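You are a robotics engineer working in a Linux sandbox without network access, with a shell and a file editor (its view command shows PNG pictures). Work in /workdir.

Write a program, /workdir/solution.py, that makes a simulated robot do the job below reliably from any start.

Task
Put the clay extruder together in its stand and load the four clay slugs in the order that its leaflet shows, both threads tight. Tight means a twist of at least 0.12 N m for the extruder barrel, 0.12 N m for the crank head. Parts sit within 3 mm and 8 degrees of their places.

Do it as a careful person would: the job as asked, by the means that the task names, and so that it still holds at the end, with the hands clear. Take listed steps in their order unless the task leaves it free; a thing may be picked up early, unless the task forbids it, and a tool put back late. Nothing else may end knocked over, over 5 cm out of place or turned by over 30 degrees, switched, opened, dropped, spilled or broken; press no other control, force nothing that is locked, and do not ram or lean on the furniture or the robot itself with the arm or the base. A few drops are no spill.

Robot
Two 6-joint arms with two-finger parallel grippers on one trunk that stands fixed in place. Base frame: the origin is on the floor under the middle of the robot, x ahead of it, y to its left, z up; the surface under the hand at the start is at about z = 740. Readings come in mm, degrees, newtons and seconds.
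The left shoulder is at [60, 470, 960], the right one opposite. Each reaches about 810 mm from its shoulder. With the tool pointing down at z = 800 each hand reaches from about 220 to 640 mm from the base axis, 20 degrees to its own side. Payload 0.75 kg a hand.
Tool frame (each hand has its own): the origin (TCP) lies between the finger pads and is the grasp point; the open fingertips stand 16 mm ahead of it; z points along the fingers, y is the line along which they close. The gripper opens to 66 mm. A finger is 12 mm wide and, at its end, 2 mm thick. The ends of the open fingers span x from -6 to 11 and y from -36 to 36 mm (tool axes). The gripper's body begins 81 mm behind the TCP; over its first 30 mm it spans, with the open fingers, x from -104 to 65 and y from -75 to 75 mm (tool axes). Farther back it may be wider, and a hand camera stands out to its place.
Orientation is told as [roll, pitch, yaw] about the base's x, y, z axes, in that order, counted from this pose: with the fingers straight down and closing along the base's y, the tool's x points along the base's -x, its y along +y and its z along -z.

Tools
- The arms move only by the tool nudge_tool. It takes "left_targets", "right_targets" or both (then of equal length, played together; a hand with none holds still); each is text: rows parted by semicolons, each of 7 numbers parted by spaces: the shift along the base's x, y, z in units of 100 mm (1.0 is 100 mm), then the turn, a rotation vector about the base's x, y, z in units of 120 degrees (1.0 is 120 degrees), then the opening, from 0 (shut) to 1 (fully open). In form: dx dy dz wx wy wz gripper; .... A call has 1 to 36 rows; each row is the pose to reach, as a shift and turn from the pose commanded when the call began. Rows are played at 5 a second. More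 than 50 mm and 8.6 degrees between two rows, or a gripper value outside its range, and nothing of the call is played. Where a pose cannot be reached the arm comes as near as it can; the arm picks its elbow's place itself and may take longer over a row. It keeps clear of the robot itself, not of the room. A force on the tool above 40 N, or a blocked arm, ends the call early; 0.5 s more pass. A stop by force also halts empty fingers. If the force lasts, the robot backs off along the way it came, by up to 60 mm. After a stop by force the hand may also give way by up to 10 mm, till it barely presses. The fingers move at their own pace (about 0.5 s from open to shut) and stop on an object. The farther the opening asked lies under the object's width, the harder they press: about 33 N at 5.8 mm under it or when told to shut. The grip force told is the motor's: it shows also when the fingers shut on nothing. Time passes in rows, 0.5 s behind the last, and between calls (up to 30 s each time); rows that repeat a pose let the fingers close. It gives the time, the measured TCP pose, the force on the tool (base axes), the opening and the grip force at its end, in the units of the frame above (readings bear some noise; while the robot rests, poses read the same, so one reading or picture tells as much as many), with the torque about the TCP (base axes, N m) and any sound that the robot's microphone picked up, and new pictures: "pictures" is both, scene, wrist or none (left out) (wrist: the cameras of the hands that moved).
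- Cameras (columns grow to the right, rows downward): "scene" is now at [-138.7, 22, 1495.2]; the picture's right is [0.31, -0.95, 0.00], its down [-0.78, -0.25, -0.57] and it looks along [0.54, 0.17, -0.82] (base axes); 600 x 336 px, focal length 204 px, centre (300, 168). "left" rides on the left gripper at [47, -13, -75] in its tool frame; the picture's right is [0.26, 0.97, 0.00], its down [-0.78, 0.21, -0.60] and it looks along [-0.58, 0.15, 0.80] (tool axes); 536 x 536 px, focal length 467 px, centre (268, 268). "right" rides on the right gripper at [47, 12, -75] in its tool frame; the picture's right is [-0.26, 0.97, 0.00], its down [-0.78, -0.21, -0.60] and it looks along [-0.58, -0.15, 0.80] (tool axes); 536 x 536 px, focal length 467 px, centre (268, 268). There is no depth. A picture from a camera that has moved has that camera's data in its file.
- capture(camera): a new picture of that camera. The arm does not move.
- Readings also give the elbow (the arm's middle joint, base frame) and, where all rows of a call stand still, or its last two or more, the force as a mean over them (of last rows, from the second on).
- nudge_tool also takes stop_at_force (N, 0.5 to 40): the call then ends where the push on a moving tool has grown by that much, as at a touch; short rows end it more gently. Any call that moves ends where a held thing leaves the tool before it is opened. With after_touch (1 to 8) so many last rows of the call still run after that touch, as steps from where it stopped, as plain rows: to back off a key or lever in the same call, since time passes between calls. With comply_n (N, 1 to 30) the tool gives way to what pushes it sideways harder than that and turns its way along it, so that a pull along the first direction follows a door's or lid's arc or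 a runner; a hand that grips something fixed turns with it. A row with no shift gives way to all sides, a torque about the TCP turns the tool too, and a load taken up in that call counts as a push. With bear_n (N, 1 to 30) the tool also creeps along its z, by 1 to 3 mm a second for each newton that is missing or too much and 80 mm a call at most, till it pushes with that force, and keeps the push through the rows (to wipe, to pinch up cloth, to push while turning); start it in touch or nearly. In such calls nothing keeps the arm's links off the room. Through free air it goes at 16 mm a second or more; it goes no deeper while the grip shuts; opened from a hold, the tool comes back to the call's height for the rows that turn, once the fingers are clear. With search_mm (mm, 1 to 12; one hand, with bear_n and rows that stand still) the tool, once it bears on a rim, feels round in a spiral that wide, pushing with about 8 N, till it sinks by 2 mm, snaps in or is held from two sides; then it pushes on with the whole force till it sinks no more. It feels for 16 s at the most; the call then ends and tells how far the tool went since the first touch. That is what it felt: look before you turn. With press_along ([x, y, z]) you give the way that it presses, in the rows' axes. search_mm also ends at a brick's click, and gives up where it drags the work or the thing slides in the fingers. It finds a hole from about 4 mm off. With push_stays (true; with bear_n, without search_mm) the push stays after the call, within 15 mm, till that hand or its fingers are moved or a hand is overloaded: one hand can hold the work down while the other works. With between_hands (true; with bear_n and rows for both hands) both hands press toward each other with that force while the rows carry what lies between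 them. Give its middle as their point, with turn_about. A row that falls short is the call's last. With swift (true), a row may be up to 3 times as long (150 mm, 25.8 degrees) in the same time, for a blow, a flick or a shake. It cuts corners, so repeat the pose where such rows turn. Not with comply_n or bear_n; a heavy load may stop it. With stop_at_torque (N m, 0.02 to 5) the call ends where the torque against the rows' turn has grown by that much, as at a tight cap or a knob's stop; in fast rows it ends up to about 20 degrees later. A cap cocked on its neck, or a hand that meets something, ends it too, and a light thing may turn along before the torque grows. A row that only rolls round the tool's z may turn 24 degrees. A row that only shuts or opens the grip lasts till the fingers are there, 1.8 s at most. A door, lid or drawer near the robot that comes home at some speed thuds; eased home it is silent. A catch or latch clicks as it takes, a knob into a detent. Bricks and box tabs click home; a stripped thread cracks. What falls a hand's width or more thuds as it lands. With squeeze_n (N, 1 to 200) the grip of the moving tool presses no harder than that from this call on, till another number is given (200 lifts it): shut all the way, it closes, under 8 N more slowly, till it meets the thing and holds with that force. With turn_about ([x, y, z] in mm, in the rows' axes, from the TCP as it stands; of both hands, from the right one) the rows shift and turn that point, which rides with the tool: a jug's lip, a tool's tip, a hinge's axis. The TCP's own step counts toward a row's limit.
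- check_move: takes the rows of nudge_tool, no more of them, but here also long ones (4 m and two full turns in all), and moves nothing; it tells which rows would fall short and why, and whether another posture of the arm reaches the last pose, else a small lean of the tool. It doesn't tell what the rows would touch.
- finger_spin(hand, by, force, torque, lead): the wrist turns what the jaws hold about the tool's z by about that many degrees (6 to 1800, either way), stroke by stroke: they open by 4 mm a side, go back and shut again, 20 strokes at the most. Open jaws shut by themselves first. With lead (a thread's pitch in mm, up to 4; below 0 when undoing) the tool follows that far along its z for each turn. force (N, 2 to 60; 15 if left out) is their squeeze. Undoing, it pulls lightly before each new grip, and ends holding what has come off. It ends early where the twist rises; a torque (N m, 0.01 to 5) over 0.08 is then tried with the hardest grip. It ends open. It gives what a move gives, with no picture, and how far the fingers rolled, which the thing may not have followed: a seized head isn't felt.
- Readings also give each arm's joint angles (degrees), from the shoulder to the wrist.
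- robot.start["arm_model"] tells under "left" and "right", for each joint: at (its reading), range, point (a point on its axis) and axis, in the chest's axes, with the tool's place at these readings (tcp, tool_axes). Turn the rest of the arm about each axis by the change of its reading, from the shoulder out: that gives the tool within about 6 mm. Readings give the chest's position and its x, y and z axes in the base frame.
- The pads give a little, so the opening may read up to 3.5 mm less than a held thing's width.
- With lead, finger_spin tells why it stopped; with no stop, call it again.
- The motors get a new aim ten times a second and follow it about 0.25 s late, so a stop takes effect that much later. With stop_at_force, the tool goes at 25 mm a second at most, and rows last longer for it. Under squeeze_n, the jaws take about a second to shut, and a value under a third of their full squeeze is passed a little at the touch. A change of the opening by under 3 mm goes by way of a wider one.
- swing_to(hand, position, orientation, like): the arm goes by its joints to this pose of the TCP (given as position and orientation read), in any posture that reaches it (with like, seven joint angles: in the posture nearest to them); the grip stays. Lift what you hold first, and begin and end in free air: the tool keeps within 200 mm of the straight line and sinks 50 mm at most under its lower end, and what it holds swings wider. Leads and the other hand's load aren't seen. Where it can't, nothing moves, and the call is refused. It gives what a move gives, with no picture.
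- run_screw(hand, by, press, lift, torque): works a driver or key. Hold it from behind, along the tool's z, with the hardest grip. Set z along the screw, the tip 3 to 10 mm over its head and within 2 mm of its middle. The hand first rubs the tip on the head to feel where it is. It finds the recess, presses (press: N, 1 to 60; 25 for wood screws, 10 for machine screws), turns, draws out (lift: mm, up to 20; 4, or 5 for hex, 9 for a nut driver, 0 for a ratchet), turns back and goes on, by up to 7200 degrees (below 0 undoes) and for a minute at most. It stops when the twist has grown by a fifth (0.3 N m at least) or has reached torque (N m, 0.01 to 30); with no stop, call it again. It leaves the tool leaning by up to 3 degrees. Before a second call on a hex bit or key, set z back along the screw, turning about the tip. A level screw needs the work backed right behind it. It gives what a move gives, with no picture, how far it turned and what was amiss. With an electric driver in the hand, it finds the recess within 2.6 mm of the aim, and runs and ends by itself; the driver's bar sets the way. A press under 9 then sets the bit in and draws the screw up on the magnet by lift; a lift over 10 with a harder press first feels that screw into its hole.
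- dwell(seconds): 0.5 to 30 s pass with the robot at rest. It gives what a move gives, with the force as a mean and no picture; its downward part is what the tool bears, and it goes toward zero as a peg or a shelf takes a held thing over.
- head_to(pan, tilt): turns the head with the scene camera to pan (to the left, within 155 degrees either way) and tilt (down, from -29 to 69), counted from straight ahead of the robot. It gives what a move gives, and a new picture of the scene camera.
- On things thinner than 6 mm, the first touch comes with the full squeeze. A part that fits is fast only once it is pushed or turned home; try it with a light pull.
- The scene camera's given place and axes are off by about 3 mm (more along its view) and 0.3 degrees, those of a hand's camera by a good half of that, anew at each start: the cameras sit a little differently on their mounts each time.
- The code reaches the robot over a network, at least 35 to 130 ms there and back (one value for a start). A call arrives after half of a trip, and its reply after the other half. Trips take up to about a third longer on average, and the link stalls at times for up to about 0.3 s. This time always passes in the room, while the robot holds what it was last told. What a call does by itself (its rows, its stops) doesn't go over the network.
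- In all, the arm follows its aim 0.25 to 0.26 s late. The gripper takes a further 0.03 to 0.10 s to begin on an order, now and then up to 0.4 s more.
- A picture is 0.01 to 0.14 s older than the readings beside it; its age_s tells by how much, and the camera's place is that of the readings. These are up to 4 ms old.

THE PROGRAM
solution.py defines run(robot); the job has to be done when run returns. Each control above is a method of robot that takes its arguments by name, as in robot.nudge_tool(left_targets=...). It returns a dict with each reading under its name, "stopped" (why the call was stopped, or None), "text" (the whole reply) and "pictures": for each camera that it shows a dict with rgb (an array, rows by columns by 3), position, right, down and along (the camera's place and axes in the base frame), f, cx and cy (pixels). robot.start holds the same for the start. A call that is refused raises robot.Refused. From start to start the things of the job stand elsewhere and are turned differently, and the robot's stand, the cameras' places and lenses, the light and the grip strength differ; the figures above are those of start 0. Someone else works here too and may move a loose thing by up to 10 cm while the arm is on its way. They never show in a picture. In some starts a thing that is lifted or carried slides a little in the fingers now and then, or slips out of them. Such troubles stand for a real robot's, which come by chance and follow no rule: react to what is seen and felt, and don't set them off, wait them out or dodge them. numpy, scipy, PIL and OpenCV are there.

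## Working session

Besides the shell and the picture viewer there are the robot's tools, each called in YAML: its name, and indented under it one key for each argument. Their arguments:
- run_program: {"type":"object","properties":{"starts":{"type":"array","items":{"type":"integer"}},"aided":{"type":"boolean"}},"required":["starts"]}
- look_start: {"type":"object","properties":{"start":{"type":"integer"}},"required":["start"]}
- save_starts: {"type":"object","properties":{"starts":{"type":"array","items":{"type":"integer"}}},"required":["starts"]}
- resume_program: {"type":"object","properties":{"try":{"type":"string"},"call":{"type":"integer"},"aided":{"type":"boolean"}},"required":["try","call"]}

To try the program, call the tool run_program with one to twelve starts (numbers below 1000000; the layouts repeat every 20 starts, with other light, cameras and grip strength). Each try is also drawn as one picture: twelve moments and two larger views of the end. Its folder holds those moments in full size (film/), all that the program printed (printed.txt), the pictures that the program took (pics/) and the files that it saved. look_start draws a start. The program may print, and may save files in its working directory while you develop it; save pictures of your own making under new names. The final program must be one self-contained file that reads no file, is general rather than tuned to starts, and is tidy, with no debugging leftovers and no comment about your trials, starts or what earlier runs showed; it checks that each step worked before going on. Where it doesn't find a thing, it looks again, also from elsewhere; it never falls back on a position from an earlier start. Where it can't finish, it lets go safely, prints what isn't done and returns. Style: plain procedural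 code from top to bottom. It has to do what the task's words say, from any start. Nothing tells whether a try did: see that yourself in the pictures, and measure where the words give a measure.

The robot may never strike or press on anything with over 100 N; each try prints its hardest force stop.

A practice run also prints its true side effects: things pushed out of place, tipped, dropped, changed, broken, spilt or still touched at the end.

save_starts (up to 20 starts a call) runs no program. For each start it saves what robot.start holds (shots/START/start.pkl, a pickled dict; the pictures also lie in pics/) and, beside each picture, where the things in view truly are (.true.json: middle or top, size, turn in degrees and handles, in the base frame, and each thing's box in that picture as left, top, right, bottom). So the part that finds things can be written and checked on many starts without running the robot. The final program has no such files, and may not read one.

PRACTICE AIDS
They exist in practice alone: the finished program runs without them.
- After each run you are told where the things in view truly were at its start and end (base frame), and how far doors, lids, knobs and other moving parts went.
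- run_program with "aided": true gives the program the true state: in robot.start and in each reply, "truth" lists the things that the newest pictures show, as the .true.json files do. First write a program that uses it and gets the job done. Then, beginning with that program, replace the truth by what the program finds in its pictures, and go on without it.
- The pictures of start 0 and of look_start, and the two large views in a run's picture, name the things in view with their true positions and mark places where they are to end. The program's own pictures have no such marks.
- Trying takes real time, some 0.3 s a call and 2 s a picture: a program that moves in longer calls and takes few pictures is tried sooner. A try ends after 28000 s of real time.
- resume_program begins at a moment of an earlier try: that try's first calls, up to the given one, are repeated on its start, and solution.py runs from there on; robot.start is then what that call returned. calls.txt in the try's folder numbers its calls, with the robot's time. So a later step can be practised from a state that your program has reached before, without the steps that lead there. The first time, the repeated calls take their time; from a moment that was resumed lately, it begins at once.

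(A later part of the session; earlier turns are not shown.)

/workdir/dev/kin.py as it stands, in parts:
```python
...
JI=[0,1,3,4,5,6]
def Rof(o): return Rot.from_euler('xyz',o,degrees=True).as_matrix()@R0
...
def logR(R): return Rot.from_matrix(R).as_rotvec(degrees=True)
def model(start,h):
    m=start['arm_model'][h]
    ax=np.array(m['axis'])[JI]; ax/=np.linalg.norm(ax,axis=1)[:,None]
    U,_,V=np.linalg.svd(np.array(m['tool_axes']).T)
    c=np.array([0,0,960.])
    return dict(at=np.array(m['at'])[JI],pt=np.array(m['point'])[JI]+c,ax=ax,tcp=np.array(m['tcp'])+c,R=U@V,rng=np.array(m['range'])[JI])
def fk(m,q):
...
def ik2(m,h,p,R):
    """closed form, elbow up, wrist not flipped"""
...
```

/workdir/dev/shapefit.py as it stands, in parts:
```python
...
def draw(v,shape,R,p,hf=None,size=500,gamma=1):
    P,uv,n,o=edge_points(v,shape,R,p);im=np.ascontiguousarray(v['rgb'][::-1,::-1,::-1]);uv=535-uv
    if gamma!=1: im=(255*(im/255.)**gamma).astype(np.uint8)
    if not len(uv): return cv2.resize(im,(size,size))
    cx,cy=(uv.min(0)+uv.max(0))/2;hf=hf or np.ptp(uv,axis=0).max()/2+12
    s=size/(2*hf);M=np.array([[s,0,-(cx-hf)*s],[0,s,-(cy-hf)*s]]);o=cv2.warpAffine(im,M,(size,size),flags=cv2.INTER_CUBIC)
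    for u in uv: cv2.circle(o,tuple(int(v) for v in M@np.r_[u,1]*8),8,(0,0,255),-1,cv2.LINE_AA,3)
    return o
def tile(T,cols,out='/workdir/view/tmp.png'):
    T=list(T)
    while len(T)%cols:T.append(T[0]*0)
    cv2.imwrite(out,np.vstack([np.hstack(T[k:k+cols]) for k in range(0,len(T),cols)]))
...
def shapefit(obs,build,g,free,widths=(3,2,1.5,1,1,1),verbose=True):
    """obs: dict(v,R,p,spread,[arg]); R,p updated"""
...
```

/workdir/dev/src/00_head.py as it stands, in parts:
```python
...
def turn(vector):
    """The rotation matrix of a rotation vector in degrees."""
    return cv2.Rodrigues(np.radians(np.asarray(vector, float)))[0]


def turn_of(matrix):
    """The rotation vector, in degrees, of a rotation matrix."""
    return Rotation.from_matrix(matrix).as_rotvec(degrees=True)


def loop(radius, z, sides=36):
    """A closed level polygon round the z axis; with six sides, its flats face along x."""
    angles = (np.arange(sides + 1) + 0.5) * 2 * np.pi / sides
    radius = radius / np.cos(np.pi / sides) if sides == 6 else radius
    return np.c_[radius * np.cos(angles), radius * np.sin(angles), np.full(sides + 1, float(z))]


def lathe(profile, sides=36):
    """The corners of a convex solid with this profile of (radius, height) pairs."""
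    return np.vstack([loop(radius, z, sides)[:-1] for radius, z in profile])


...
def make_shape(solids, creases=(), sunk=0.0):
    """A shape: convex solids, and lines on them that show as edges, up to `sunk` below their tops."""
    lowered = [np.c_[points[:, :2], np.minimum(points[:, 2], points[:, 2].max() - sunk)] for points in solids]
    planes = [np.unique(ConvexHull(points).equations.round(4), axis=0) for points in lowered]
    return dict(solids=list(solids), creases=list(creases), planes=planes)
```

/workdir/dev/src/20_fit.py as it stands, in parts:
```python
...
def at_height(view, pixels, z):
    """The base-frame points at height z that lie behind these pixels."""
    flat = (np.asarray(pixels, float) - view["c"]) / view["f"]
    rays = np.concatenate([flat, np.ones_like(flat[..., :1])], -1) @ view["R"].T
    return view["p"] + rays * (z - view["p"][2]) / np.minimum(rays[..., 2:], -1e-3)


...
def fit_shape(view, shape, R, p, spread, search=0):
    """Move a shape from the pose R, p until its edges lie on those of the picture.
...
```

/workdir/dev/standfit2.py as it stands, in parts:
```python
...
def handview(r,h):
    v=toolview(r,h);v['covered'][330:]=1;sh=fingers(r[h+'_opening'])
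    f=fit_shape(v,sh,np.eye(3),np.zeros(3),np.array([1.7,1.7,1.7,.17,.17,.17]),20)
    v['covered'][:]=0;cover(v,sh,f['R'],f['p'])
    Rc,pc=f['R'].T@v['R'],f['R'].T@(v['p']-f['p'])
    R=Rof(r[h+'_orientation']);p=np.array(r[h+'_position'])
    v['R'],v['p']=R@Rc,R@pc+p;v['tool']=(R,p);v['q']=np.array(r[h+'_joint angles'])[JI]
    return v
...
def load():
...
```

View /workdir/view/a.png

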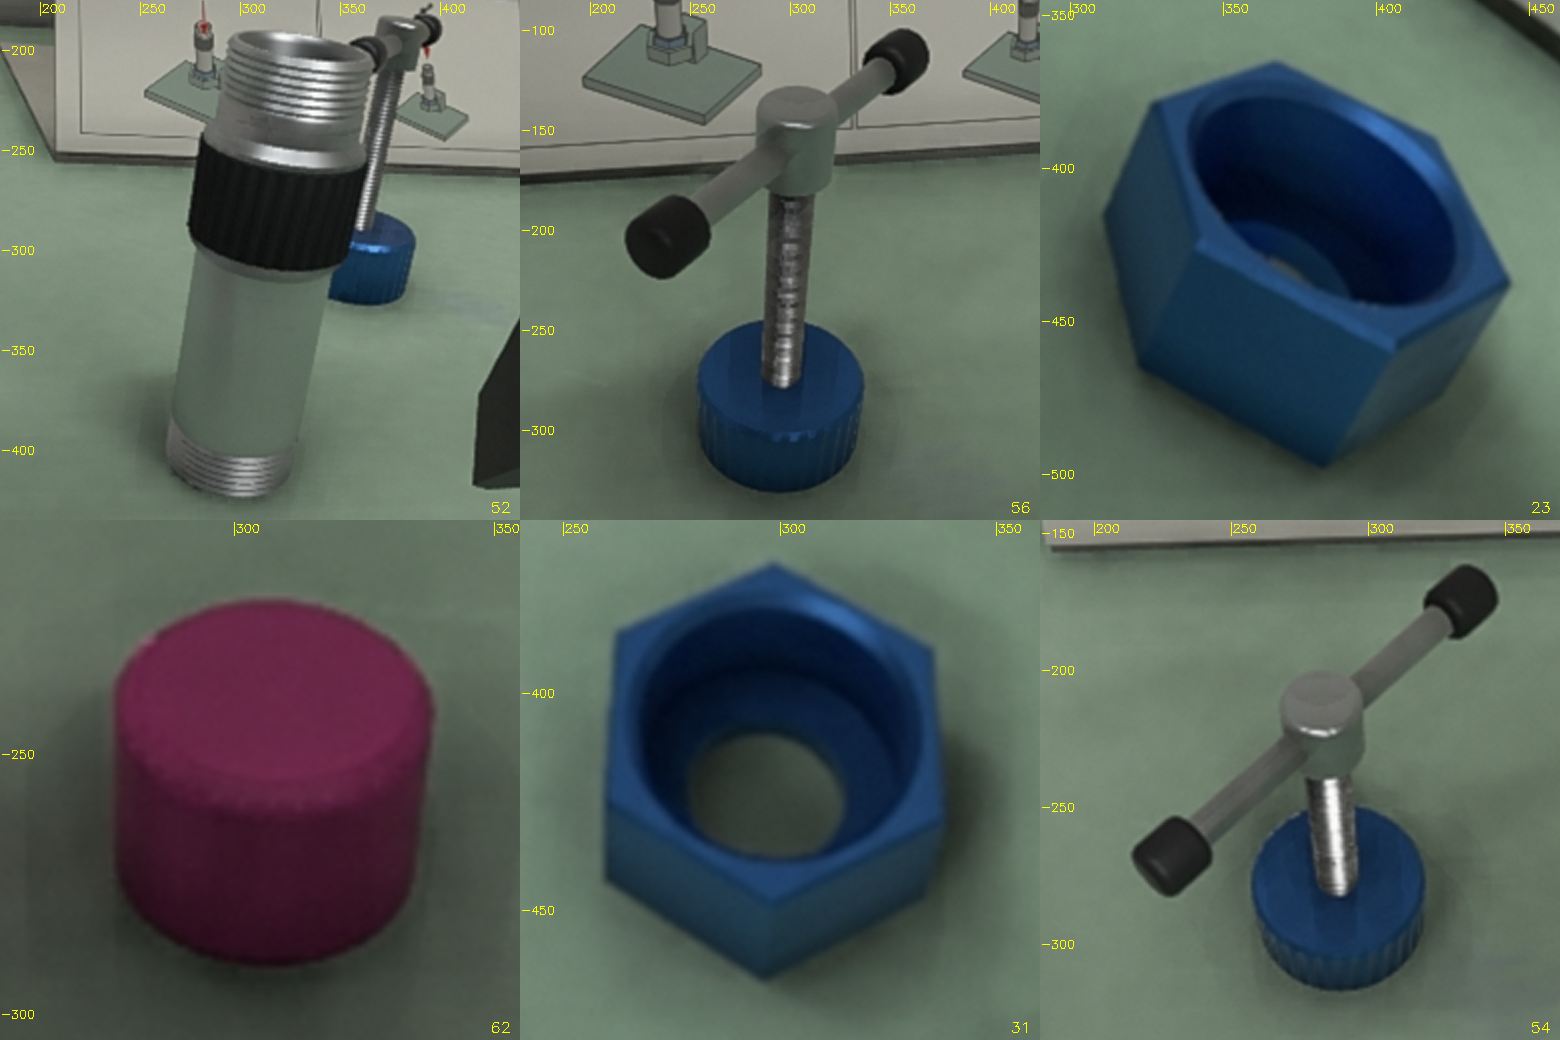

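View /workdir/view/tmp.png

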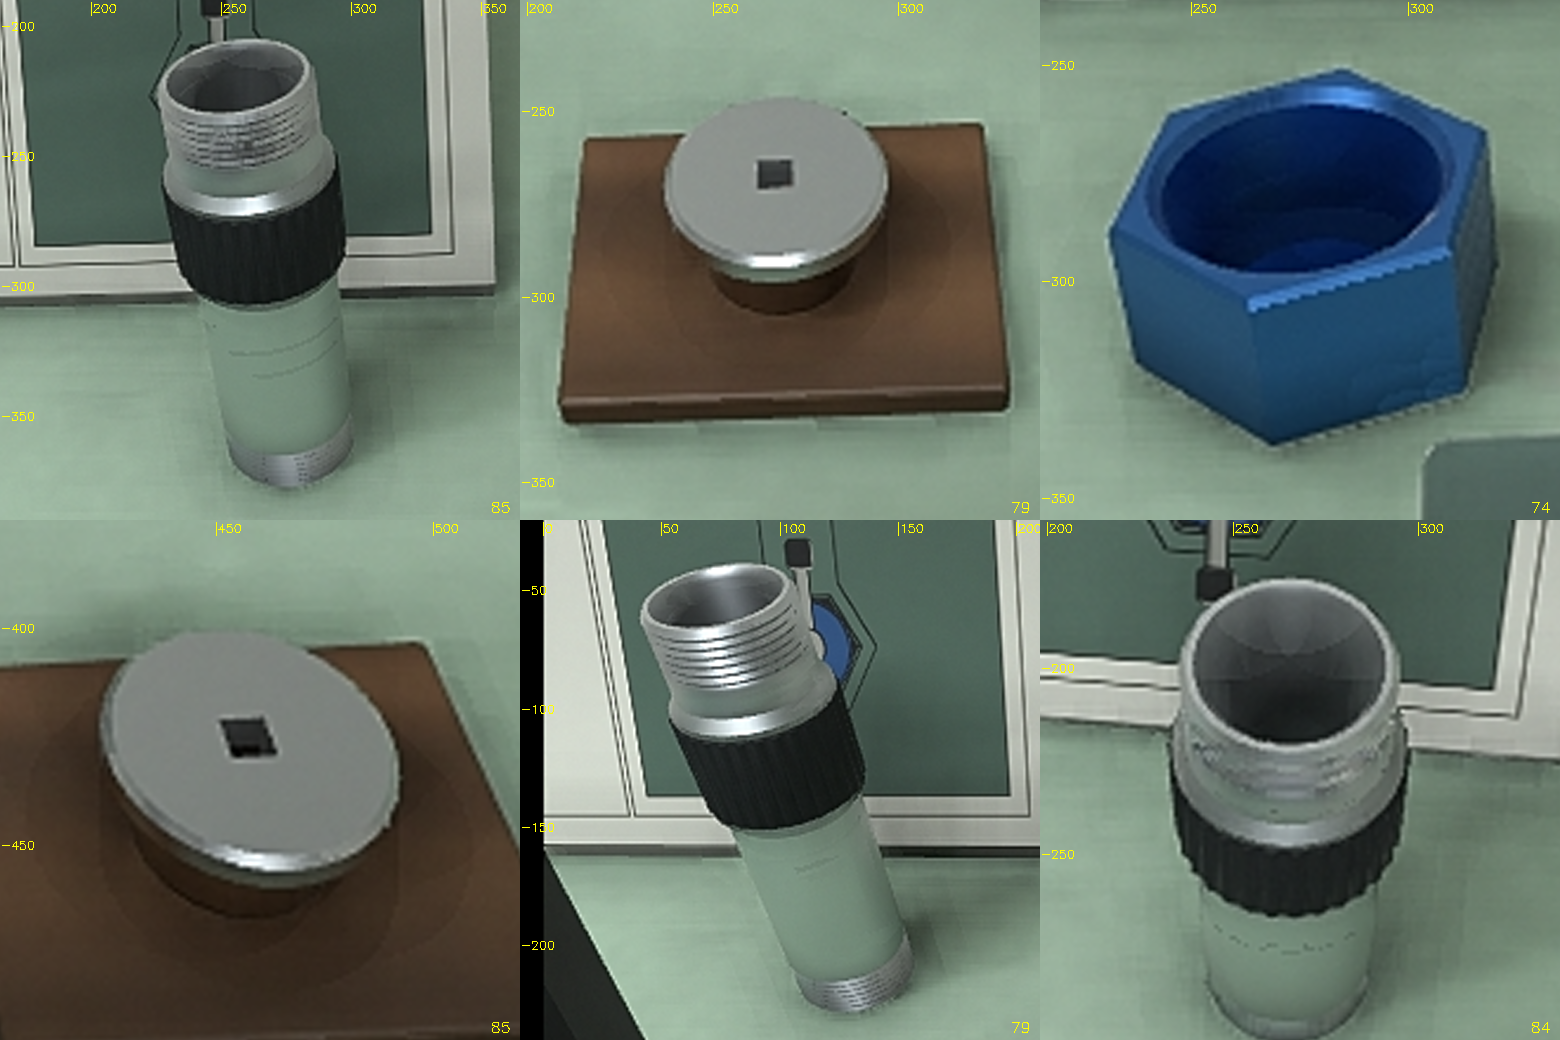

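```bash
cd /workdir; cat > dev/partfit.py <<'E'
from standfit2 import *
import json
D=pickle.load(open('dev/calib.pkl','rb'))
OFF={}
for run in('006_start0','005_start11'):
    U=[d for d in D if d['run']==run];W=np.array([1,1,1,3,3,3.])
    A=np.vstack([kin.fk(d['m'],d['q'])[2]*W[:,None] for d in U]);y=np.concatenate([np.r_[d['tp']-d['p'],kin.logR(d['tR']@d['R'].T)]*W for d in U])
    OFF[run]=np.linalg.solve(A.T@A+.02*np.eye(6),A.T@y)
LOG={run:pickle.load(open(f'runs/{run}/log.pkl','rb')) for run in OFF}
def getview(run,i,off=None):
    st,log=LOG[run];l=log[i];h=l['h'];v=handview(l['r'],h)
    if off is None and h=='right': off=OFF[run]
    if off is not None:
        J=kin.fk(kin.model(st,h),v['q'])[2];e=J@off;Rt,pt=v['tool'];dR=turn(e[3:])
        v['R'],v['p']=dR@v['R'],dR@(v['p']-pt)+pt+e[:3]
    return v
def truth(s):
    th={}
    for c in ['scene','left','right']:
        for t in json.load(open(f'shots/{s}/pics/000_{c}.true.json'))['things']: th[t['name']]=t
    return th
def place(v,px,z):
    return np.r_[at_height(v,535-np.array(px,float),740+z)[:2],740]
if __name__=='__main__':
    print(OFF)
    for s in (0,11): print({n:(t['centre'],t.get('yaw')) for n,t in truth(s).items() if any(k in n for k in ['extruder','slug','die','crank'])})
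    # nozzle
    def nozzle(g): return make_shape([lathe([(g['a']-g['cb'],0),(g['a'],g['cb']),(g['a'],g['h']-g['ct']),(g['a']-g['ct'],g['h'])],6)],[loop(g['ri'],g['zi']),loop(g['ro'],g['h'])],1.5)
    g=dict(a=16,h=18,cb=.7,ct=.7,ri=13,zi=16.8,ro=14.3);obs=[]
    for run,i,px,yaw in [('006_start0',73,(270,262),169),('006_start0',74,(274,278),169),('005_start11',23,(380,410),None),('005_start11',31,(300,408),None),('005_start11',29,(280,458),None),('005_start11',25,(300,470),None)]:
        v=getview(run,i);p=place(v,px,18)
        f=max([fit_shape(v,nozzle(g),turn([0,0,y]),p,np.array([9,9,2,.7,.7,10]),15) for y in range(0,60,10)],key=lambda f:f['share'])
        print(i,f['p'],turn_of(f['R']),f['share']);obs.append(dict(v=v,R=f['R'],p=f['p'],spread=np.array([9,9,4,1,1,10])))
    g=shapefit(obs,nozzle,g,['h','cb','ct','ri','zi','ro'],(2,1.5,1,1,1))
    tile([draw(o['v'],nozzle(g),o['R'],o['p']) for o in obs],3)
    print([o['p'] for o in obs])
E
python3 dev/partfit.py
```

```text
{'006_start0': array([-0.34, -0.73,  0.75,  2.07, -0.93,  1.26]), '005_start11': array([-1.32, -0.35,  0.17,  2.95,  0.96, -3.19])}
{'extruder nozzle': ([539.0, 13.0, 749.0], 169.0), 'die disc': ([497.0, -235.0, 757.0], -88.0), 'purple clay slug': ([379.0, -153.0, 747.0], -7.0), 'white clay slug': ([370.0, 121.0, 747.0], -46.0), 'black clay slug': ([413.0, 156.0, 747.0], -100.0), 'extruder barrel': ([552.0, -161.0, 783.0], -97.0), 'crank head': ([485.0, 137.0, 779.0], 54.0), 'extruder stand': ([425.0, -15.0, 765.0], -90.0), 'die rest': ([497.0, -235.0, 747.0], -88.0), 'extruder leaflet': ([696.0, 1.0, 873.0], -93.0)}
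{'extruder nozzle': ([492.0, -127.0, 749.0], -9.0), 'die disc': ([311.0, -198.0, 757.0], -105.0), 'purple clay slug': ([279.0, 29.0, 747.0], 128.0), 'pink clay slug': ([298.0, 93.0, 747.0], 103.0), 'extruder barrel': ([417.0, 118.0, 783.0], -132.0), 'crank head': ([489.0, 43.0, 779.0], -140.0), 'die rest': ([311.0, -198.0, 747.0], -105.0), 'extruder stand': ([375.0, -65.0, 765.0], -90.0), 'extruder leaflet': ([666.0, -114.0, 873.0], -96.0)}
73 [540.41  14.01 740.11] [-0.17 -0.07 18.65] 0.9387755393981934
74 [540.32  14.05 740.37] [-0.16 -0.06 18.93] 0.9426751732826233
23 [ 492.66 -128.23  740.67] [-0.12 -0.2  20.66] 0.8910931348800659
31 [ 491.66 -128.07  740.21] [ 0.08 -0.36 21.01] 0.8379297852516174
29 [ 492.71 -128.41  739.44] [ 0.19 -0.39 20.74] 0.867132842540741
25 [ 490.24 -129.05  738.21] [-0.05  1.29 21.79] 0.9100375175476074
{'h': '18.40~1.37', 'cb': '1.18~1.42', 'ct': '1.09~0.16', 'ri': '13.19~0.08', 'zi': '16.93~1.37', 'ro': '14.45~0.09'} rms 0.53
[array([539.9,  13.9, 740.3]), array([539.76,  13.94, 740.55]), array([ 492.18, -128.36,  740.79]), array([ 491.63, -128.14,  740.1 ]), array([ 492.39, -128.6 ,  739.73]), array([ 489.81, -129.1 ,  738.21])]
```

View /workdir/view/tmp.png

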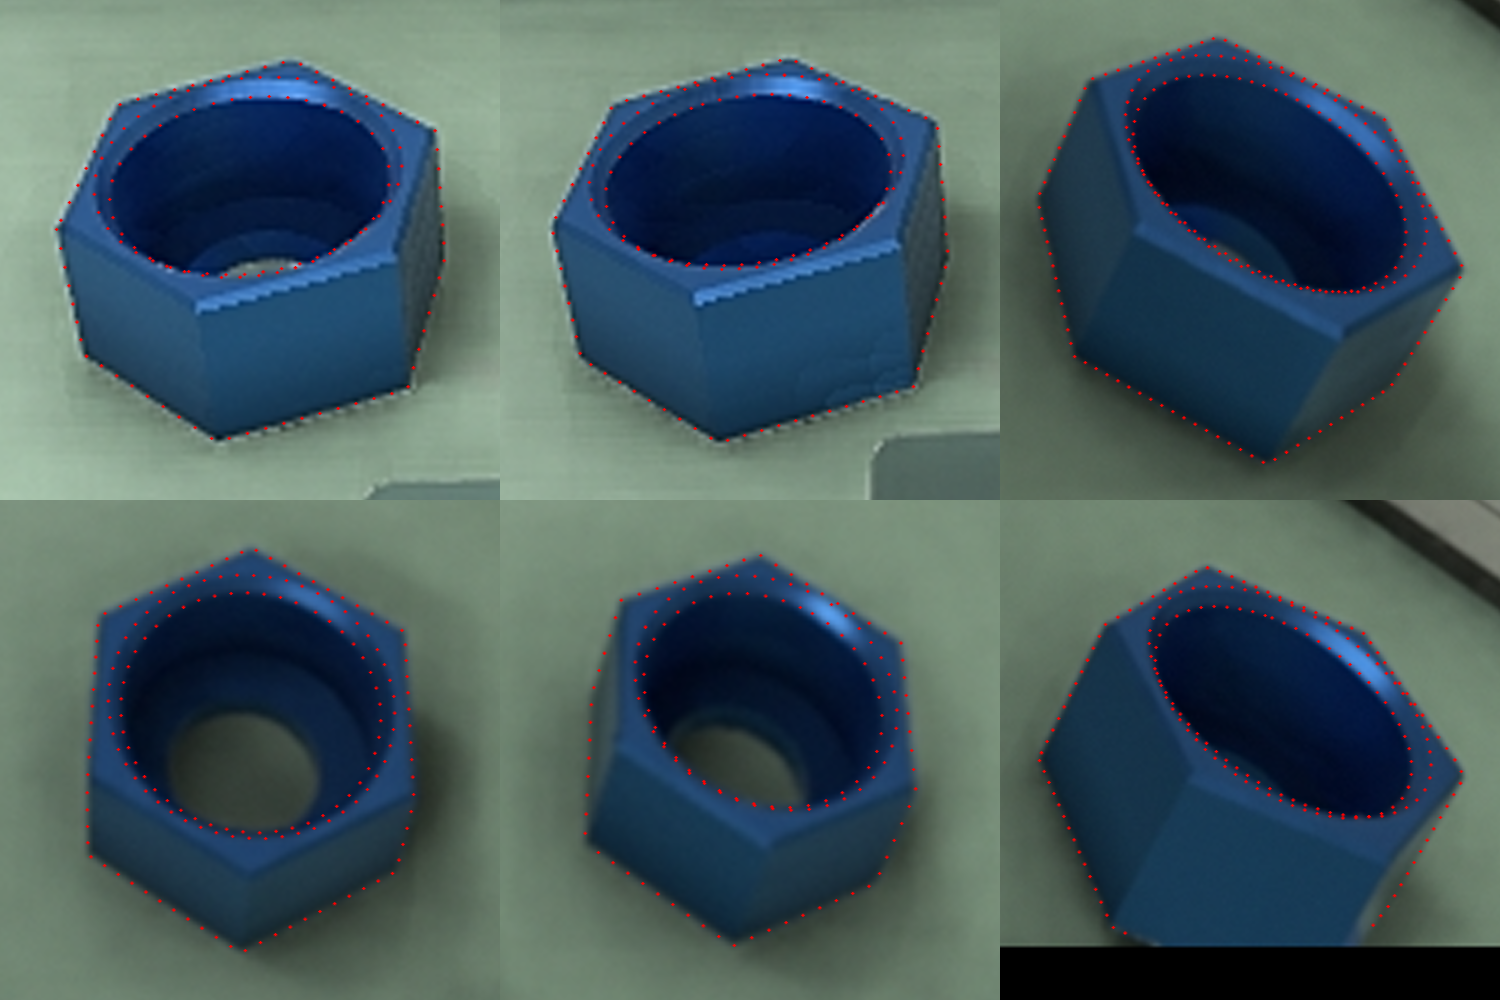

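```bash
cd /workdir; cat > dev/partfit2.py <<'E'
from partfit import *
def barrel(g): return make_shape([lathe([(g['r']-.5,0),(g['r'],.7),(g['r'],85-g['c']),(g['r']-g['c'],85)]),lathe([(g['R'],g['z0']),(g['R'],g['z1'])])],[loop(g['ri'],85),loop(g['R'],g['z1'])],1.)
g=dict(r=12.5,c=.5,R=14,z0=52,z1=70,ri=11);obs=[]
for run,i in [('006_start0',k) for k in (79,80,82,83,84,85)]:
    v=getview(run,i);p=np.array([552,-161,740.])
    f=fit_shape(v,barrel(g),np.eye(3),p,np.array([3,3,1.5,.5,.5,.01]),8)
    print(i,f['p'],turn_of(f['R']),f['share']);obs.append(dict(v=v,R=f['R'],p=f['p'],spread=np.array([3,3,1.5,.5,.5,.01])))
g=shapefit(obs,barrel,g,list(g),(5,4,3,3,2,1.5,1,1,1))
T=[draw(o['v'],barrel(g),o['R'],o['p'],size=400) for o in obs][:4]
print([o['p'] for o in obs])
def die(g): return make_shape([lathe([(g['r']-g['c'],15),(g['r'],15+g['c']),(g['r'],19-g['c']),(g['r']-g['c'],19)]),box([-25,-20,0],[25,20,g['h']],.5),lathe([(g['p'],g['h']-1),(g['p'],15)])],[loop(g['s'],19,4)],0.5)
g=dict(r=12.5,c=.6,h=4,p=9,s=2.8);obs=[]
for run,i in [('006_start0',k) for k in (78,79,80,83,84,85)]:
    v=getview(run,i);p=np.array([497,-235,740.])
    f=fit_shape(v,die(g),turn([0,0,-88]),p,np.array([3,3,1.5,.5,.5,3]),8)
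    print(i,f['p'],turn_of(f['R']),f['share']);obs.append(dict(v=v,R=f['R'],p=f['p'],spread=np.array([3,3,1.5,.5,.5,3])))
g=shapefit(obs,die,g,list(g),(4,3,3,2,1.5,1,1,1))
T+=[draw(o['v'],die(g),o['R'],o['p'],size=400) for o in obs][1:5]
print([o['p'] for o in obs])
def along_y(pts): return pts[:,[0,2,1]]
def crank(g): return make_shape([lathe([(17-g['c'],0),(17,g['c']),(17,g['h']-g['c']),(17-g['c'],g['h'])]),lathe([(g['rs'],g['h']-1),(g['rs'],70)],16),lathe([(g['rh'],g['zh']),(g['rh'],g['zt']-1),(g['rh']-1,g['zt'])],20),
   along_y(lathe([(g['rb'],-30),(g['rb'],30)],12))+[0,0,g['zb']]]+[along_y(lathe([(g['rk']-1,s*g['k0']),(g['rk'],s*(g['k0']+1)),(g['rk'],s*36),(g['rk']-1,s*37)],16))+[0,0,g['zb']] for s in(-1,1)])
g=dict(c=.8,h=16,rs=4,rh=6,zh=67,zt=79,rb=2.5,zb=73,rk=4.5,k0=28);obs=[]
for i in (23,29,31):
    v=getview('005_start11',i);p=np.array([489,43,740.])
    f=fit_shape(v,crank(g),turn([0,0,-140]),p,np.array([3,3,1.5,.5,.5,3]),8)
    print(i,f['p'],turn_of(f['R']),f['share']);obs.append(dict(v=v,R=f['R'],p=f['p'],spread=np.array([3,3,1.5,.5,.5,3])))
for i,px in ((54,(288,278)),(55,(295,278)),(56,(295,275)),(48,(390,188))):
    v=getview('005_start11',i);p=place(v,px,16)
    f=max([fit_shape(v,crank(g),turn([0,0,-140]+np.random.randn(3)*3),p+np.random.randn(3)*3,np.array([13,13,13,4,4,5]),8) for k in range(30)],key=lambda f:f['share'])
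    print(i,f['p'],turn_of(f['R']),f['share']);obs.append(dict(v=v,R=f['R'],p=f['p'],spread=np.array([13,13,13,4,4,5])))
g=shapefit(obs,crank,g,list(g),(3,3,2,1.5,1,1,1))
T+=[draw(o['v'],crank(g),o['R'],o['p'],size=400) for o in [obs[0]]+obs[3:6]]
tile(T,4)
E
python3 dev/partfit2.py
```

```text
79 [ 548.95 -161.47  741.6 ] [ 0.43 -0.58  0.  ] 0.691134512424469
80 [ 548.62 -160.66  741.54] [ 0.44 -0.25  0.  ] 0.7625837326049805
82 [ 549.81 -160.06  740.43] [ 0.22 -0.72  0.  ] 0.7951033711433411
83 [ 550.22 -159.54  741.78] [ 0.2  -0.57 -0.  ] 0.695443868637085
84 [ 550.47 -157.92  743.14] [ 0.23 -0.42  0.  ] 0.7765048742294312
85 [ 546.82 -160.84  742.64] [ 0.33 -0.76  0.  ] 0.7418196797370911
{'r': '12.73~0.07', 'c': '1.26~0.22', 'R': '14.79~0.07', 'z0': '50.20~0.20', 'z1': '68.72~0.15', 'ri': '10.89~0.10'} rms 0.66
[array([ 552.04, -159.97,  740.74]), array([ 552.18, -158.9 ,  740.94]), array([ 550.55, -160.  ,  740.11]), array([ 550.38, -159.5 ,  741.97]), array([ 551.08, -157.81,  743.56]), array([ 551.02, -160.15,  741.08])]
78 [ 495.9  -234.72  740.25] [  0.15  -0.08 -88.02] 0.9081418514251709
79 [ 496.56 -234.26  741.39] [  0.28  -0.19 -88.03] 0.928779125213623
80 [ 496.71 -233.37  741.53] [  0.28  -0.22 -87.9 ] 0.9487570524215698
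83 [ 496.32 -233.92  740.65] [  0.    -0.13 -87.75] 0.9047619104385376
84 [ 497.08 -232.63  741.15] [ -0.02  -0.07 -87.67] 0.9689922332763672
85 [ 496.22 -234.4   740.77] [  0.26  -0.22 -87.95] 0.9244460463523865
{'r': '12.18~0.11', 'c': '0.72~0.26', 'h': '4.21~0.24', 'p': '6.20~4.47', 's': '2.70~0.19'} rms 0.41
[array([ 495.71, -234.79,  740.55]), array([ 496.44, -234.3 ,  741.56]), array([ 496.5 , -233.38,  741.97]), array([ 496.18, -233.83,  741.08]), array([ 496.98, -232.41,  741.92]), array([ 496.17, -234.37,  740.83])]
23 [490.44  44.52 739.65] [   0.28   -0.2  -140.67] 0.8541396856307983
29 [489.94  43.5  739.24] [   0.49   -0.19 -140.53] 0.8601398468017578
31 [488.81  43.99 739.73] [   0.45   -0.06 -140.27] 0.8634422421455383
54 [491.31  40.3  742.94] [   1.99   -0.55 -138.32] 0.8964221477508545
55 [492.17  37.93 744.46] [   2.27   -0.72 -138.31] 0.860318124294281
56 [489.02  38.23 743.94] [   1.71   -1.48 -139.03] 0.7838974595069885
48 [493.11  40.39 745.04] [   1.84   -1.29 -138.82] 0.902542233467102
{'c': '1.08~0.52', 'h': '18.59~0.85', 'rs': '3.93~0.06', 'rh': '6.42~0.09', 'zh': '66.54~0.48', 'zt': '79.65~0.48', 'rb': '2.64~0.05', 'zb': '73.08~0.45', 'rk': '4.78~0.07', 'k0': '27.60~0.18'} rms 0.43
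```

View /workdir/view/tmp.png

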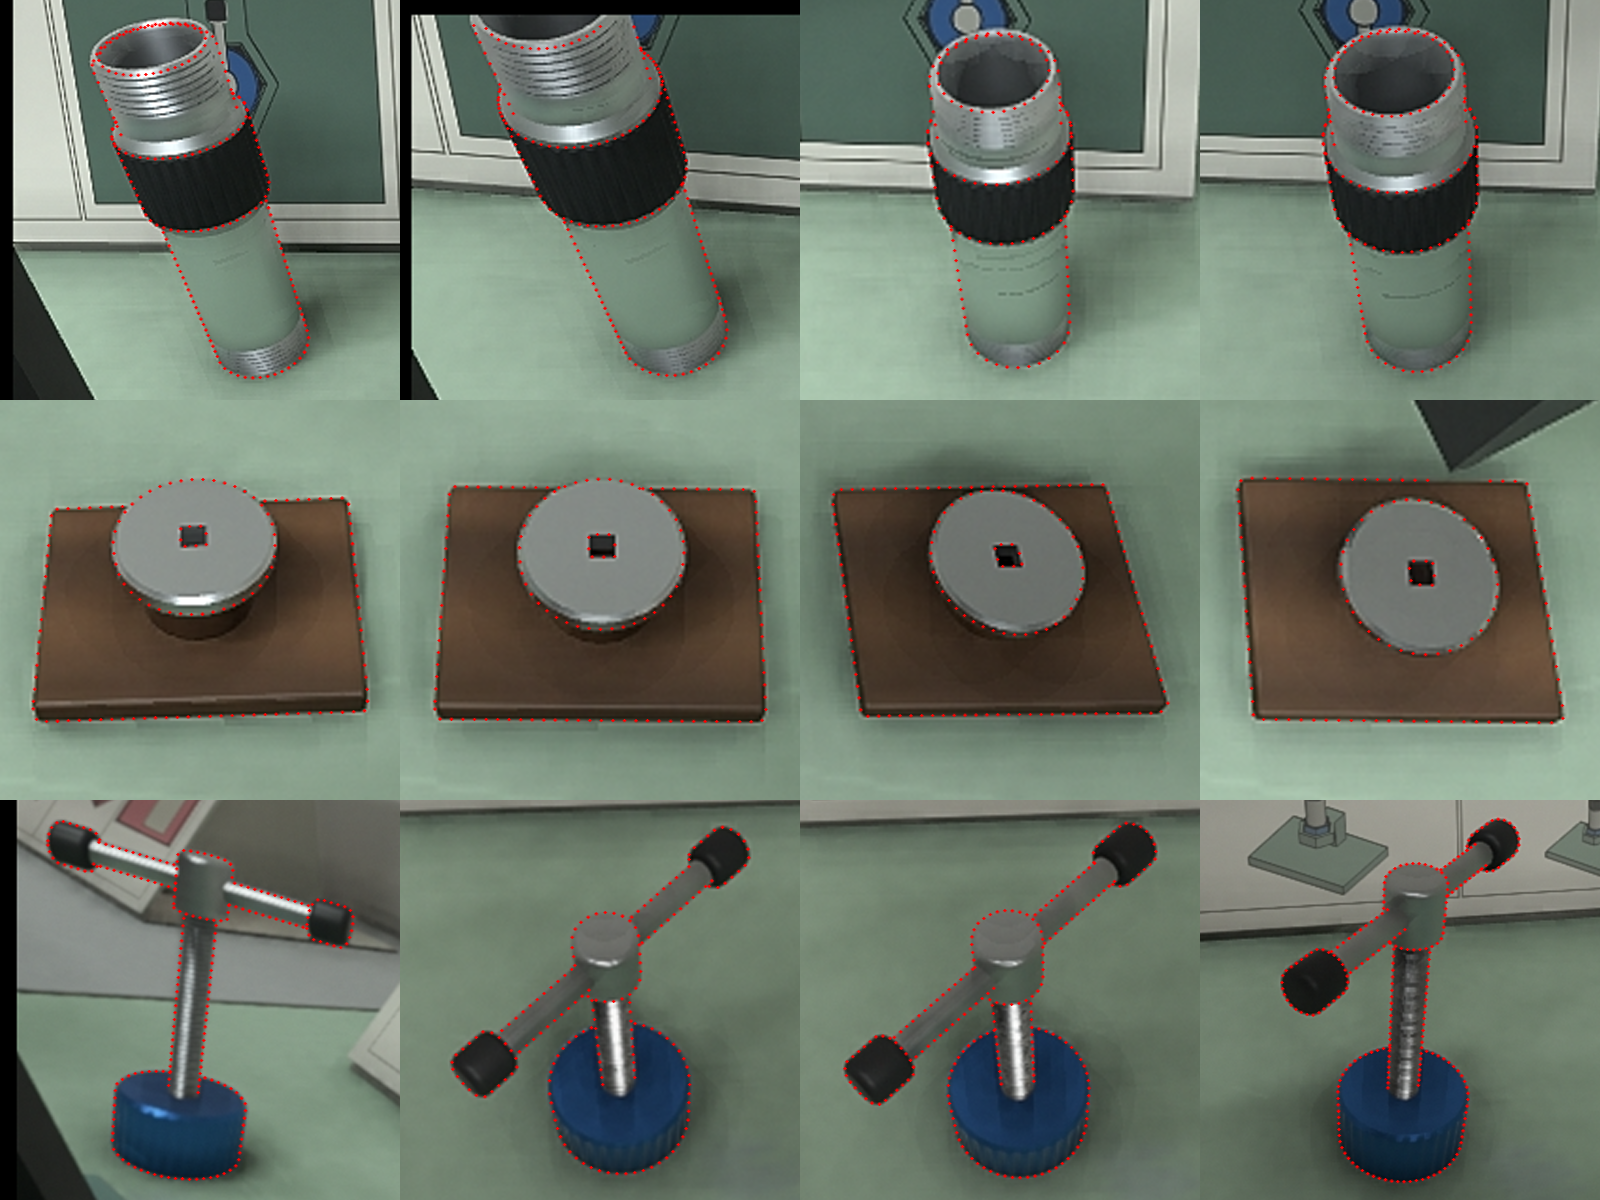

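```bash
cd /workdir; cat > dev/an2.py <<'E'
from kin import *
np.set_printoptions(precision=2,suppress=True,linewidth=200)
st,log=pickle.load(open('runs/006_start0/log.pkl','rb'))
m=model(st,'right');print(m['rng'])
for i,l in enumerate(log[:72]):
    if l['h']!='right':continue
    r=l['r'];q=np.array(r['right_joint angles'])[JI];p=np.array(r['right_position']);R=Rof(r['right_orientation'])
    qr=ik2(m,'right',p,R);qc=ik2(m,'right',l['pc'],l['Rc'])
    if qr is None: continue
    print(i,l['tag'][:6].ljust(6),'%.1f'%r['clock'],qc,'read-cmd',qr-qc,'dp',p-l['pc'])
print(log[20]['r']['text'])
E
python3 dev/an2.py
```

```text
[[-175.  175.]
 [-104.   70.]
 [   2.  178.]
 [-175.  175.]
 [-105.  126.]
 [-175.  175.]]
1 stand  4.2 [64.   41.31 49.84  0.   88.85 63.96] read-cmd [ 0.15  0.05 -0.36 -0.26  1.07  0.15] dp [-1.5 -2.   1.4]
2 stand  5.9 [59.14 46.34 52.87  0.   80.8  59.1 ] read-cmd [ 0.6  -0.18  0.12 -0.26  0.49  0.54] dp [-5.2  0.8  1.1]
3 stand  7.4 [55.65 52.18 51.09  0.   76.73 55.6 ] read-cmd [ 0.16 -0.63  1.09 -0.24  0.59  0.21] dp [-3.9 -4.3  0.7]
4 stand  8.8 [ 61.33  45.8   67.54 -15.17  60.22  68.11] read-cmd [-0.12  1.92 -0.19  0.24  0.69 -0.45] dp [ -2.54  -6.2  -17.94]
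5 stand  10.6 [52.08 61.7  31.67  7.88 92.79 52.  ] read-cmd [ 0.23 -1.13  2.03 -0.2  -0.64  0.29] dp [-3.2  -1.5   1.05]
6 stand  12.6 [53.41 51.1  45.48  2.31 93.16 13.29] read-cmd [-0.26  2.75 -1.83  0.33  1.37  0.41] dp [ -0.08  -2.3  -16.39]
7 stand  14.1 [54.7  39.09 69.43 -0.   71.48 14.65] read-cmd [-0.14  1.72 -0.41  0.16  1.24 -0.1 ] dp [ -2.47  -4.84 -13.4 ]
8 stand  15.7 [ 57.84  27.27  99.64 -10.68  34.44  25.62] read-cmd [-0.34  1.26 -0.6   0.83  1.51 -1.22] dp [-0.59 -4.72 -9.47]
9 stand  17.1 [53.79 30.51 88.29 -0.84 51.22  4.22] read-cmd [-0.2  -0.73  0.62  0.65  0.68 -0.8 ] dp [-2.75 -3.71  2.77]
10 stand  18.9 [ 49.33  37.92  71.55   0.    70.52 -30.72] read-cmd [-0.2  -0.33  0.04  0.74  1.07 -0.53] dp [-2.69 -2.07  2.8 ]
11 stand  20.8 [ 45.93  42.21  63.69  -0.    74.1  -64.11] read-cmd [-0.13 -0.16 -0.34  0.59  1.66  0.02] dp [-3.28 -2.2   3.2 ]
12 stand  23.6 [56.75 29.72 76.35  0.   73.93 16.71] read-cmd [-0.3   1.89 -0.66  0.25  0.68 -0.67] dp [  0.87  -1.76 -12.8 ]
13 stand  26.2 [58.28 56.41 36.71  0.   86.88 78.23] read-cmd [-0.01  0.01  0.24 -0.34  0.39 -0.39] dp [-0.12 -2.61 -1.4 ]
14 stand  28.1 [ 66.06  43.69  75.42 -28.6   53.78  81.71] read-cmd [-0.09  1.69 -0.25  0.34  0.85 -0.56] dp [ -1.85  -6.2  -15.28]
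15 stand  29.9 [56.33 45.02 70.11 -7.05 56.98 39.73] read-cmd [-0.05 -0.01  0.6   0.31  0.34 -0.36] dp [-2.84 -3.64 -3.2 ]
16 base   31.5 [52.31 43.49 68.22 -3.04 56.59 13.68] read-cmd [ 0.03  1.52 -0.47  0.42  1.02 -0.06] dp [ -3.9  -2.8 -13.2]
17 zero   32.3 [52.31 43.49 68.22 -3.04 56.59 13.68] read-cmd [ 0.02  1.53 -0.57  0.42  1.11 -0.08] dp [ -3.7  -2.7 -12.8]
18 zero   33.1 [52.31 43.49 68.22 -3.04 56.59 13.68] read-cmd [ 0.05  1.5  -0.57  0.39  1.04 -0.02] dp [ -3.7  -2.3 -12.5]
19 zero   33.9 [52.31 43.49 68.22 -3.04 56.59 13.68] read-cmd [ 0.05  1.51 -0.64  0.39  1.1  -0.03] dp [ -3.6  -2.2 -12.2]
20 zero   34.7 [52.31 43.49 68.22 -3.04 56.59 13.68] read-cmd [ 0.01  1.53 -0.78  0.4   1.22 -0.08] dp [ -3.1  -2.2 -11.7]
21 zero   35.5 [52.31 43.49 68.22 -3.04 56.59 13.68] read-cmd [ 0.01  1.48 -0.71  0.37  1.11 -0.06] dp [ -3.   -2.1 -11.5]
22 zero   36.3 [52.31 43.49 68.22 -3.04 56.59 13.68] read-cmd [ 0.01  1.49 -0.77  0.37  1.16 -0.07] dp [ -2.9  -2.  -11.3]
23 dwell  37.4 [52.31 43.49 68.22 -3.04 56.59 13.68] read-cmd [ 0.03  1.51 -0.81  0.37  1.18 -0.04] dp [ -3.   -1.8 -11.3]
24 dwell  38.5 [52.31 43.49 68.22 -3.04 56.59 13.68] read-cmd [ 0.    1.43 -0.71  0.46  1.03 -0.12] dp [ -2.9  -1.7 -11. ]
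25 dwell  39.6 [52.31 43.49 68.22 -3.04 56.59 13.68] read-cmd [-0.01  1.43 -0.74  0.46  1.07 -0.13] dp [ -2.8  -1.7 -10.8]
26 dwell  40.7 [52.31 43.49 68.22 -3.04 56.59 13.68] read-cmd [-0.03  1.4  -0.78  0.47  1.13 -0.16] dp [ -2.6  -1.8 -10.4]
27 updown 42.7 [52.31 43.49 68.22 -3.04 56.59 13.68] read-cmd [ 0.01  1.02 -0.61  0.41  1.14 -0.1 ] dp [-2.8 -1.7 -7.6]
28 updown 44.7 [52.31 43.49 68.22 -3.04 56.59 13.68] read-cmd [-0.03  0.5  -0.19  0.45  0.83 -0.26] dp [-2.6 -1.8 -4.5]
29 updown 46.7 [52.31 43.49 68.22 -3.04 56.59 13.68] read-cmd [-0.06  0.48 -0.48  0.44  1.04 -0.29] dp [-1.8 -1.3 -2.9]
30 updown 48.7 [52.31 43.49 68.22 -3.04 56.59 13.68] read-cmd [-0.17  0.49 -0.4   0.49  1.05 -0.43] dp [-1.3 -2.3 -3.4]
31 updown 50.8 [52.31 43.49 68.22 -3.04 56.59 13.68] read-cmd [-0.19  0.38 -0.41  0.56  0.95 -0.49] dp [-0.9 -1.8 -2.2]
32 updown 52.8 [52.31 43.49 68.22 -3.04 56.59 13.68] read-cmd [-0.16  0.32 -0.51  0.46  1.22 -0.42] dp [-1.1 -2.  -1.3]
33 updown 54.8 [52.31 43.49 68.22 -3.04 56.59 13.68] read-cmd [-0.22  0.3  -0.29  0.59  1.   -0.53] dp [-1.2 -2.4 -2.1]
34 updown 56.8 [52.31 43.49 68.22 -3.04 56.59 13.68] read-cmd [-0.2   0.28 -0.54  0.54  1.08 -0.5 ] dp [-0.5 -1.5 -0.6]
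35 diag   58.9 [52.31 43.49 68.22 -3.04 56.59 13.68] read-cmd [-0.26  0.06 -0.31  0.57  0.86 -0.38] dp [-0.1 -1.8  0.5]
36 diag   60.9 [52.31 43.49 68.22 -3.04 56.59 13.68] read-cmd [-0.22  0.12 -0.18  0.52  0.99 -0.3 ] dp [-1.1 -2.6 -0.9]
37 diag   62.9 [52.31 43.49 68.22 -3.04 56.59 13.68] read-cmd [-0.34  0.1  -0.12  0.54  0.94 -0.43] dp [-0.3 -3.4 -1. ]
38 diag   65.0 [52.31 43.49 68.22 -3.04 56.59 13.68] read-cmd [-0.31  0.09 -0.17  0.57  1.09 -0.42] dp [-0.7 -3.4 -0.8]
39 diag   66.9 [52.31 43.49 68.22 -3.04 56.59 13.68] read-cmd [-0.23  0.08 -0.5   0.56  1.03 -0.35] dp [-0.1 -1.3  1.2]
40 diag   68.9 [52.31 43.49 68.22 -3.04 56.59 13.68] read-cmd [-0.25  0.04 -0.48  0.54  0.96 -0.36] dp [ 0.3 -1.3  1.6]
41 diag   70.9 [52.31 43.49 68.22 -3.04 56.59 13.68] read-cmd [-0.28  0.04 -0.22  0.62  0.98 -0.42] dp [-0.6 -2.5  0.1]
42 diag   73.0 [52.31 43.49 68.22 -3.04 56.59 13.68] read-cmd [-0.39  0.01 -0.1   0.64  0.89 -0.53] dp [ 0.  -3.3 -0.2]
43 step   73.8 [52.31 43.57 68.27 -3.05 56.46 13.69] read-cmd [-0.38 -0.02 -0.23  0.65  1.05 -0.54] dp [ 0.1 -3.1  0.7]
44 step   74.5 [52.31 43.66 68.32 -3.05 56.33 13.7 ] read-cmd [-0.36 -0.09 -0.25  0.62  1.04 -0.51] dp [ 0.2 -2.8  1.5]
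45 step   75.4 [52.31 43.74 68.36 -3.06 56.2  13.71] read-cmd [-0.37 -0.15 -0.32  0.6   1.07 -0.52] dp [ 0.6 -2.6  2.4]
46 step   76.2 [52.31 43.83 68.41 -3.06 56.07 13.71] read-cmd [-0.29 -0.26 -0.2   0.64  0.85 -0.46] dp [ 0.1 -1.7  3. ]
47 step   77.0 [52.31 43.91 68.46 -3.07 55.94 13.72] read-cmd [-0.28 -0.32 -0.21  0.64  0.91 -0.46] dp [ 0.  -1.7  3.6]
48 step   77.8 [52.31 44.   68.5  -3.07 55.81 13.73] read-cmd [-0.27 -0.46 -0.01  0.59  0.67 -0.41] dp [ 0.1 -1.6  4.1]
49 step   78.6 [52.31 44.08 68.54 -3.08 55.68 13.74] read-cmd [-0.29 -0.5  -0.02  0.59  0.71 -0.43] dp [ 0.2 -1.7  4.5]
50 step   79.4 [52.31 44.17 68.59 -3.08 55.55 13.75] read-cmd [-0.29 -0.51 -0.12  0.62  0.92 -0.46] dp [ 0.1 -1.8  5. ]
51 step   80.2 [52.31 44.25 68.63 -3.09 55.43 13.76] read-cmd [-0.27 -0.58  0.05  0.62  0.82 -0.44] dp [-0.3 -2.   4.8]
52 step   81.0 [52.31 44.34 68.67 -3.09 55.3  13.77] read-cmd [-0.27 -0.59  0.06  0.65  0.92 -0.45] dp [-0.6 -2.2  4.8]
53 step   81.8 [52.31 44.43 68.71 -3.1  55.17 13.77] read-cmd [-0.29 -0.53 -0.    0.65  0.93 -0.48] dp [-0.3 -2.2  4.6]
54 step   82.7 [52.31 44.51 68.75 -3.1  55.04 13.78] read-cmd [-0.26 -0.32 -0.02  0.58  0.95 -0.4 ] dp [-0.7 -2.5  2.6]
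55 stepup 83.5 [52.31 44.43 68.71 -3.1  55.17 13.77] read-cmd [-0.25 -0.25  0.1   0.54  0.66 -0.36] dp [-0.6 -2.4  1.4]
56 stepup 84.3 [52.31 44.34 68.67 -3.09 55.3  13.77] read-cmd [-0.25 -0.16  0.15  0.54  0.52 -0.35] dp [-0.6 -2.4  0.3]
57 stepup 85.1 [52.31 44.25 68.63 -3.09 55.43 13.76] read-cmd [-0.27 -0.04  0.05  0.6   0.7  -0.4 ] dp [-0.8 -2.7 -0.4]
58 stepup 85.9 [52.31 44.17 68.59 -3.08 55.55 13.75] read-cmd [-0.26  0.06  0.06  0.59  0.58 -0.39] dp [-0.8 -2.6 -1.4]
59 stepup 86.7 [52.31 44.08 68.54 -3.08 55.68 13.74] read-cmd [-0.27  0.16  0.09  0.61  0.56 -0.4 ] dp [-1.  -2.8 -2.5]
60 stepup 87.6 [52.31 44.   68.5  -3.07 55.81 13.73] read-cmd [-0.23  0.23  0.16  0.48  0.44 -0.28] dp [-1.1 -2.9 -3.5]
61 stepup 88.4 [52.31 43.91 68.46 -3.07 55.94 13.72] read-cmd [-0.25  0.36  0.05  0.57  0.71 -0.35] dp [-1.5 -3.4 -4.4]
62 stepup 89.2 [52.31 43.83 68.41 -3.06 56.07 13.71] read-cmd [-0.26  0.39  0.17  0.57  0.55 -0.34] dp [-1.6 -3.6 -5.3]
63 stepup 90.0 [52.31 43.74 68.36 -3.06 56.2  13.71] read-cmd [-0.26  0.5   0.17  0.61  0.54 -0.47] dp [-1.8 -3.7 -6.3]
64 stepup 90.8 [52.31 43.66 68.32 -3.05 56.33 13.7 ] read-cmd [-0.24  0.61  0.14  0.52  0.58 -0.39] dp [-1.9 -3.9 -7.3]
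65 stepup 91.8 [52.31 43.57 68.27 -3.05 56.46 13.69] read-cmd [-0.17  0.68  0.2   0.48  0.46 -0.19] dp [-2.4 -3.6 -8.2]
66 stepup 92.6 [52.31 43.49 68.22 -3.04 56.59 13.68] read-cmd [-0.16  0.78  0.2   0.5   0.46 -0.2 ] dp [-2.6 -3.7 -9.2]
67 stepup 93.4 [52.31 43.41 68.17 -3.04 56.72 13.67] read-cmd [-0.15  0.88  0.22  0.46  0.65 -0.16] dp [ -3.2  -4.5 -10.4]
68 stepup 94.2 [52.31 43.33 68.12 -3.03 56.86 13.66] read-cmd [-0.15  0.94  0.25  0.46  0.56 -0.15] dp [ -3.2  -4.5 -11.1]
69 stepup 95.0 [52.31 43.25 68.07 -3.03 56.99 13.66] read-cmd [-0.16  1.04  0.15  0.51  0.75 -0.18] dp [ -3.5  -4.7 -11.7]
70 stepup 95.8 [52.31 43.16 68.02 -3.03 57.12 13.65] read-cmd [-0.16  1.13  0.13  0.51  0.68 -0.18] dp [ -3.4  -4.6 -12.4]
71        97.2 [52.31 38.85 62.81 -2.77 66.63 13.1 ] read-cmd [ 0.06  2.66 -1.06  0.25  1.52  0.32] dp [ -3.3  -2.1 -21.3]
clock: 34.7
left_position: [298.5, 331.3, 998.3]
left_orientation: [0.4, 0.8, 0.0]
left_force: [2.7, -2.2, -1.3]
left_mean force: [3.67, -2.26, -1.02]
left_torque: [0.07, 0.03, 0.01]
left_opening: 65.8
left_grasp_force: 0.0
left_joint angles: [30.2, -13.7, 0.0, 116.8, 0.1, 77.9, 30.1]
left_elbow: [48.2, 477.1, 1266.6]
right_position: [411.9, -27.2, 818.3]
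right_orientation: [-0.1, -10.0, 39.9]
right_force: [-3.3, -3.1, -2.9]
right_mean force: [-3.33, -3.79, -3.21]
right_torque: [0.12, -0.14, 0.02]
right_opening: 66.1
right_grasp_force: 0.1
right_joint angles: [52.3, 45.1, 0.0, 67.5, -2.6, 57.7, 13.6]
right_elbow: [213.6, -266.4, 1129.2]
right joints allow a turn about the tool's z of: [160.0, -180.0]
chest position: [-0.1, -0.1, 960.2]
chest axes: [[1.0, 0.0, 0.0], [0.0, 1.0, 0.0], [0.0, 0.0, 1.0]]
head pan, tilt: [17.8, 55.4]
```

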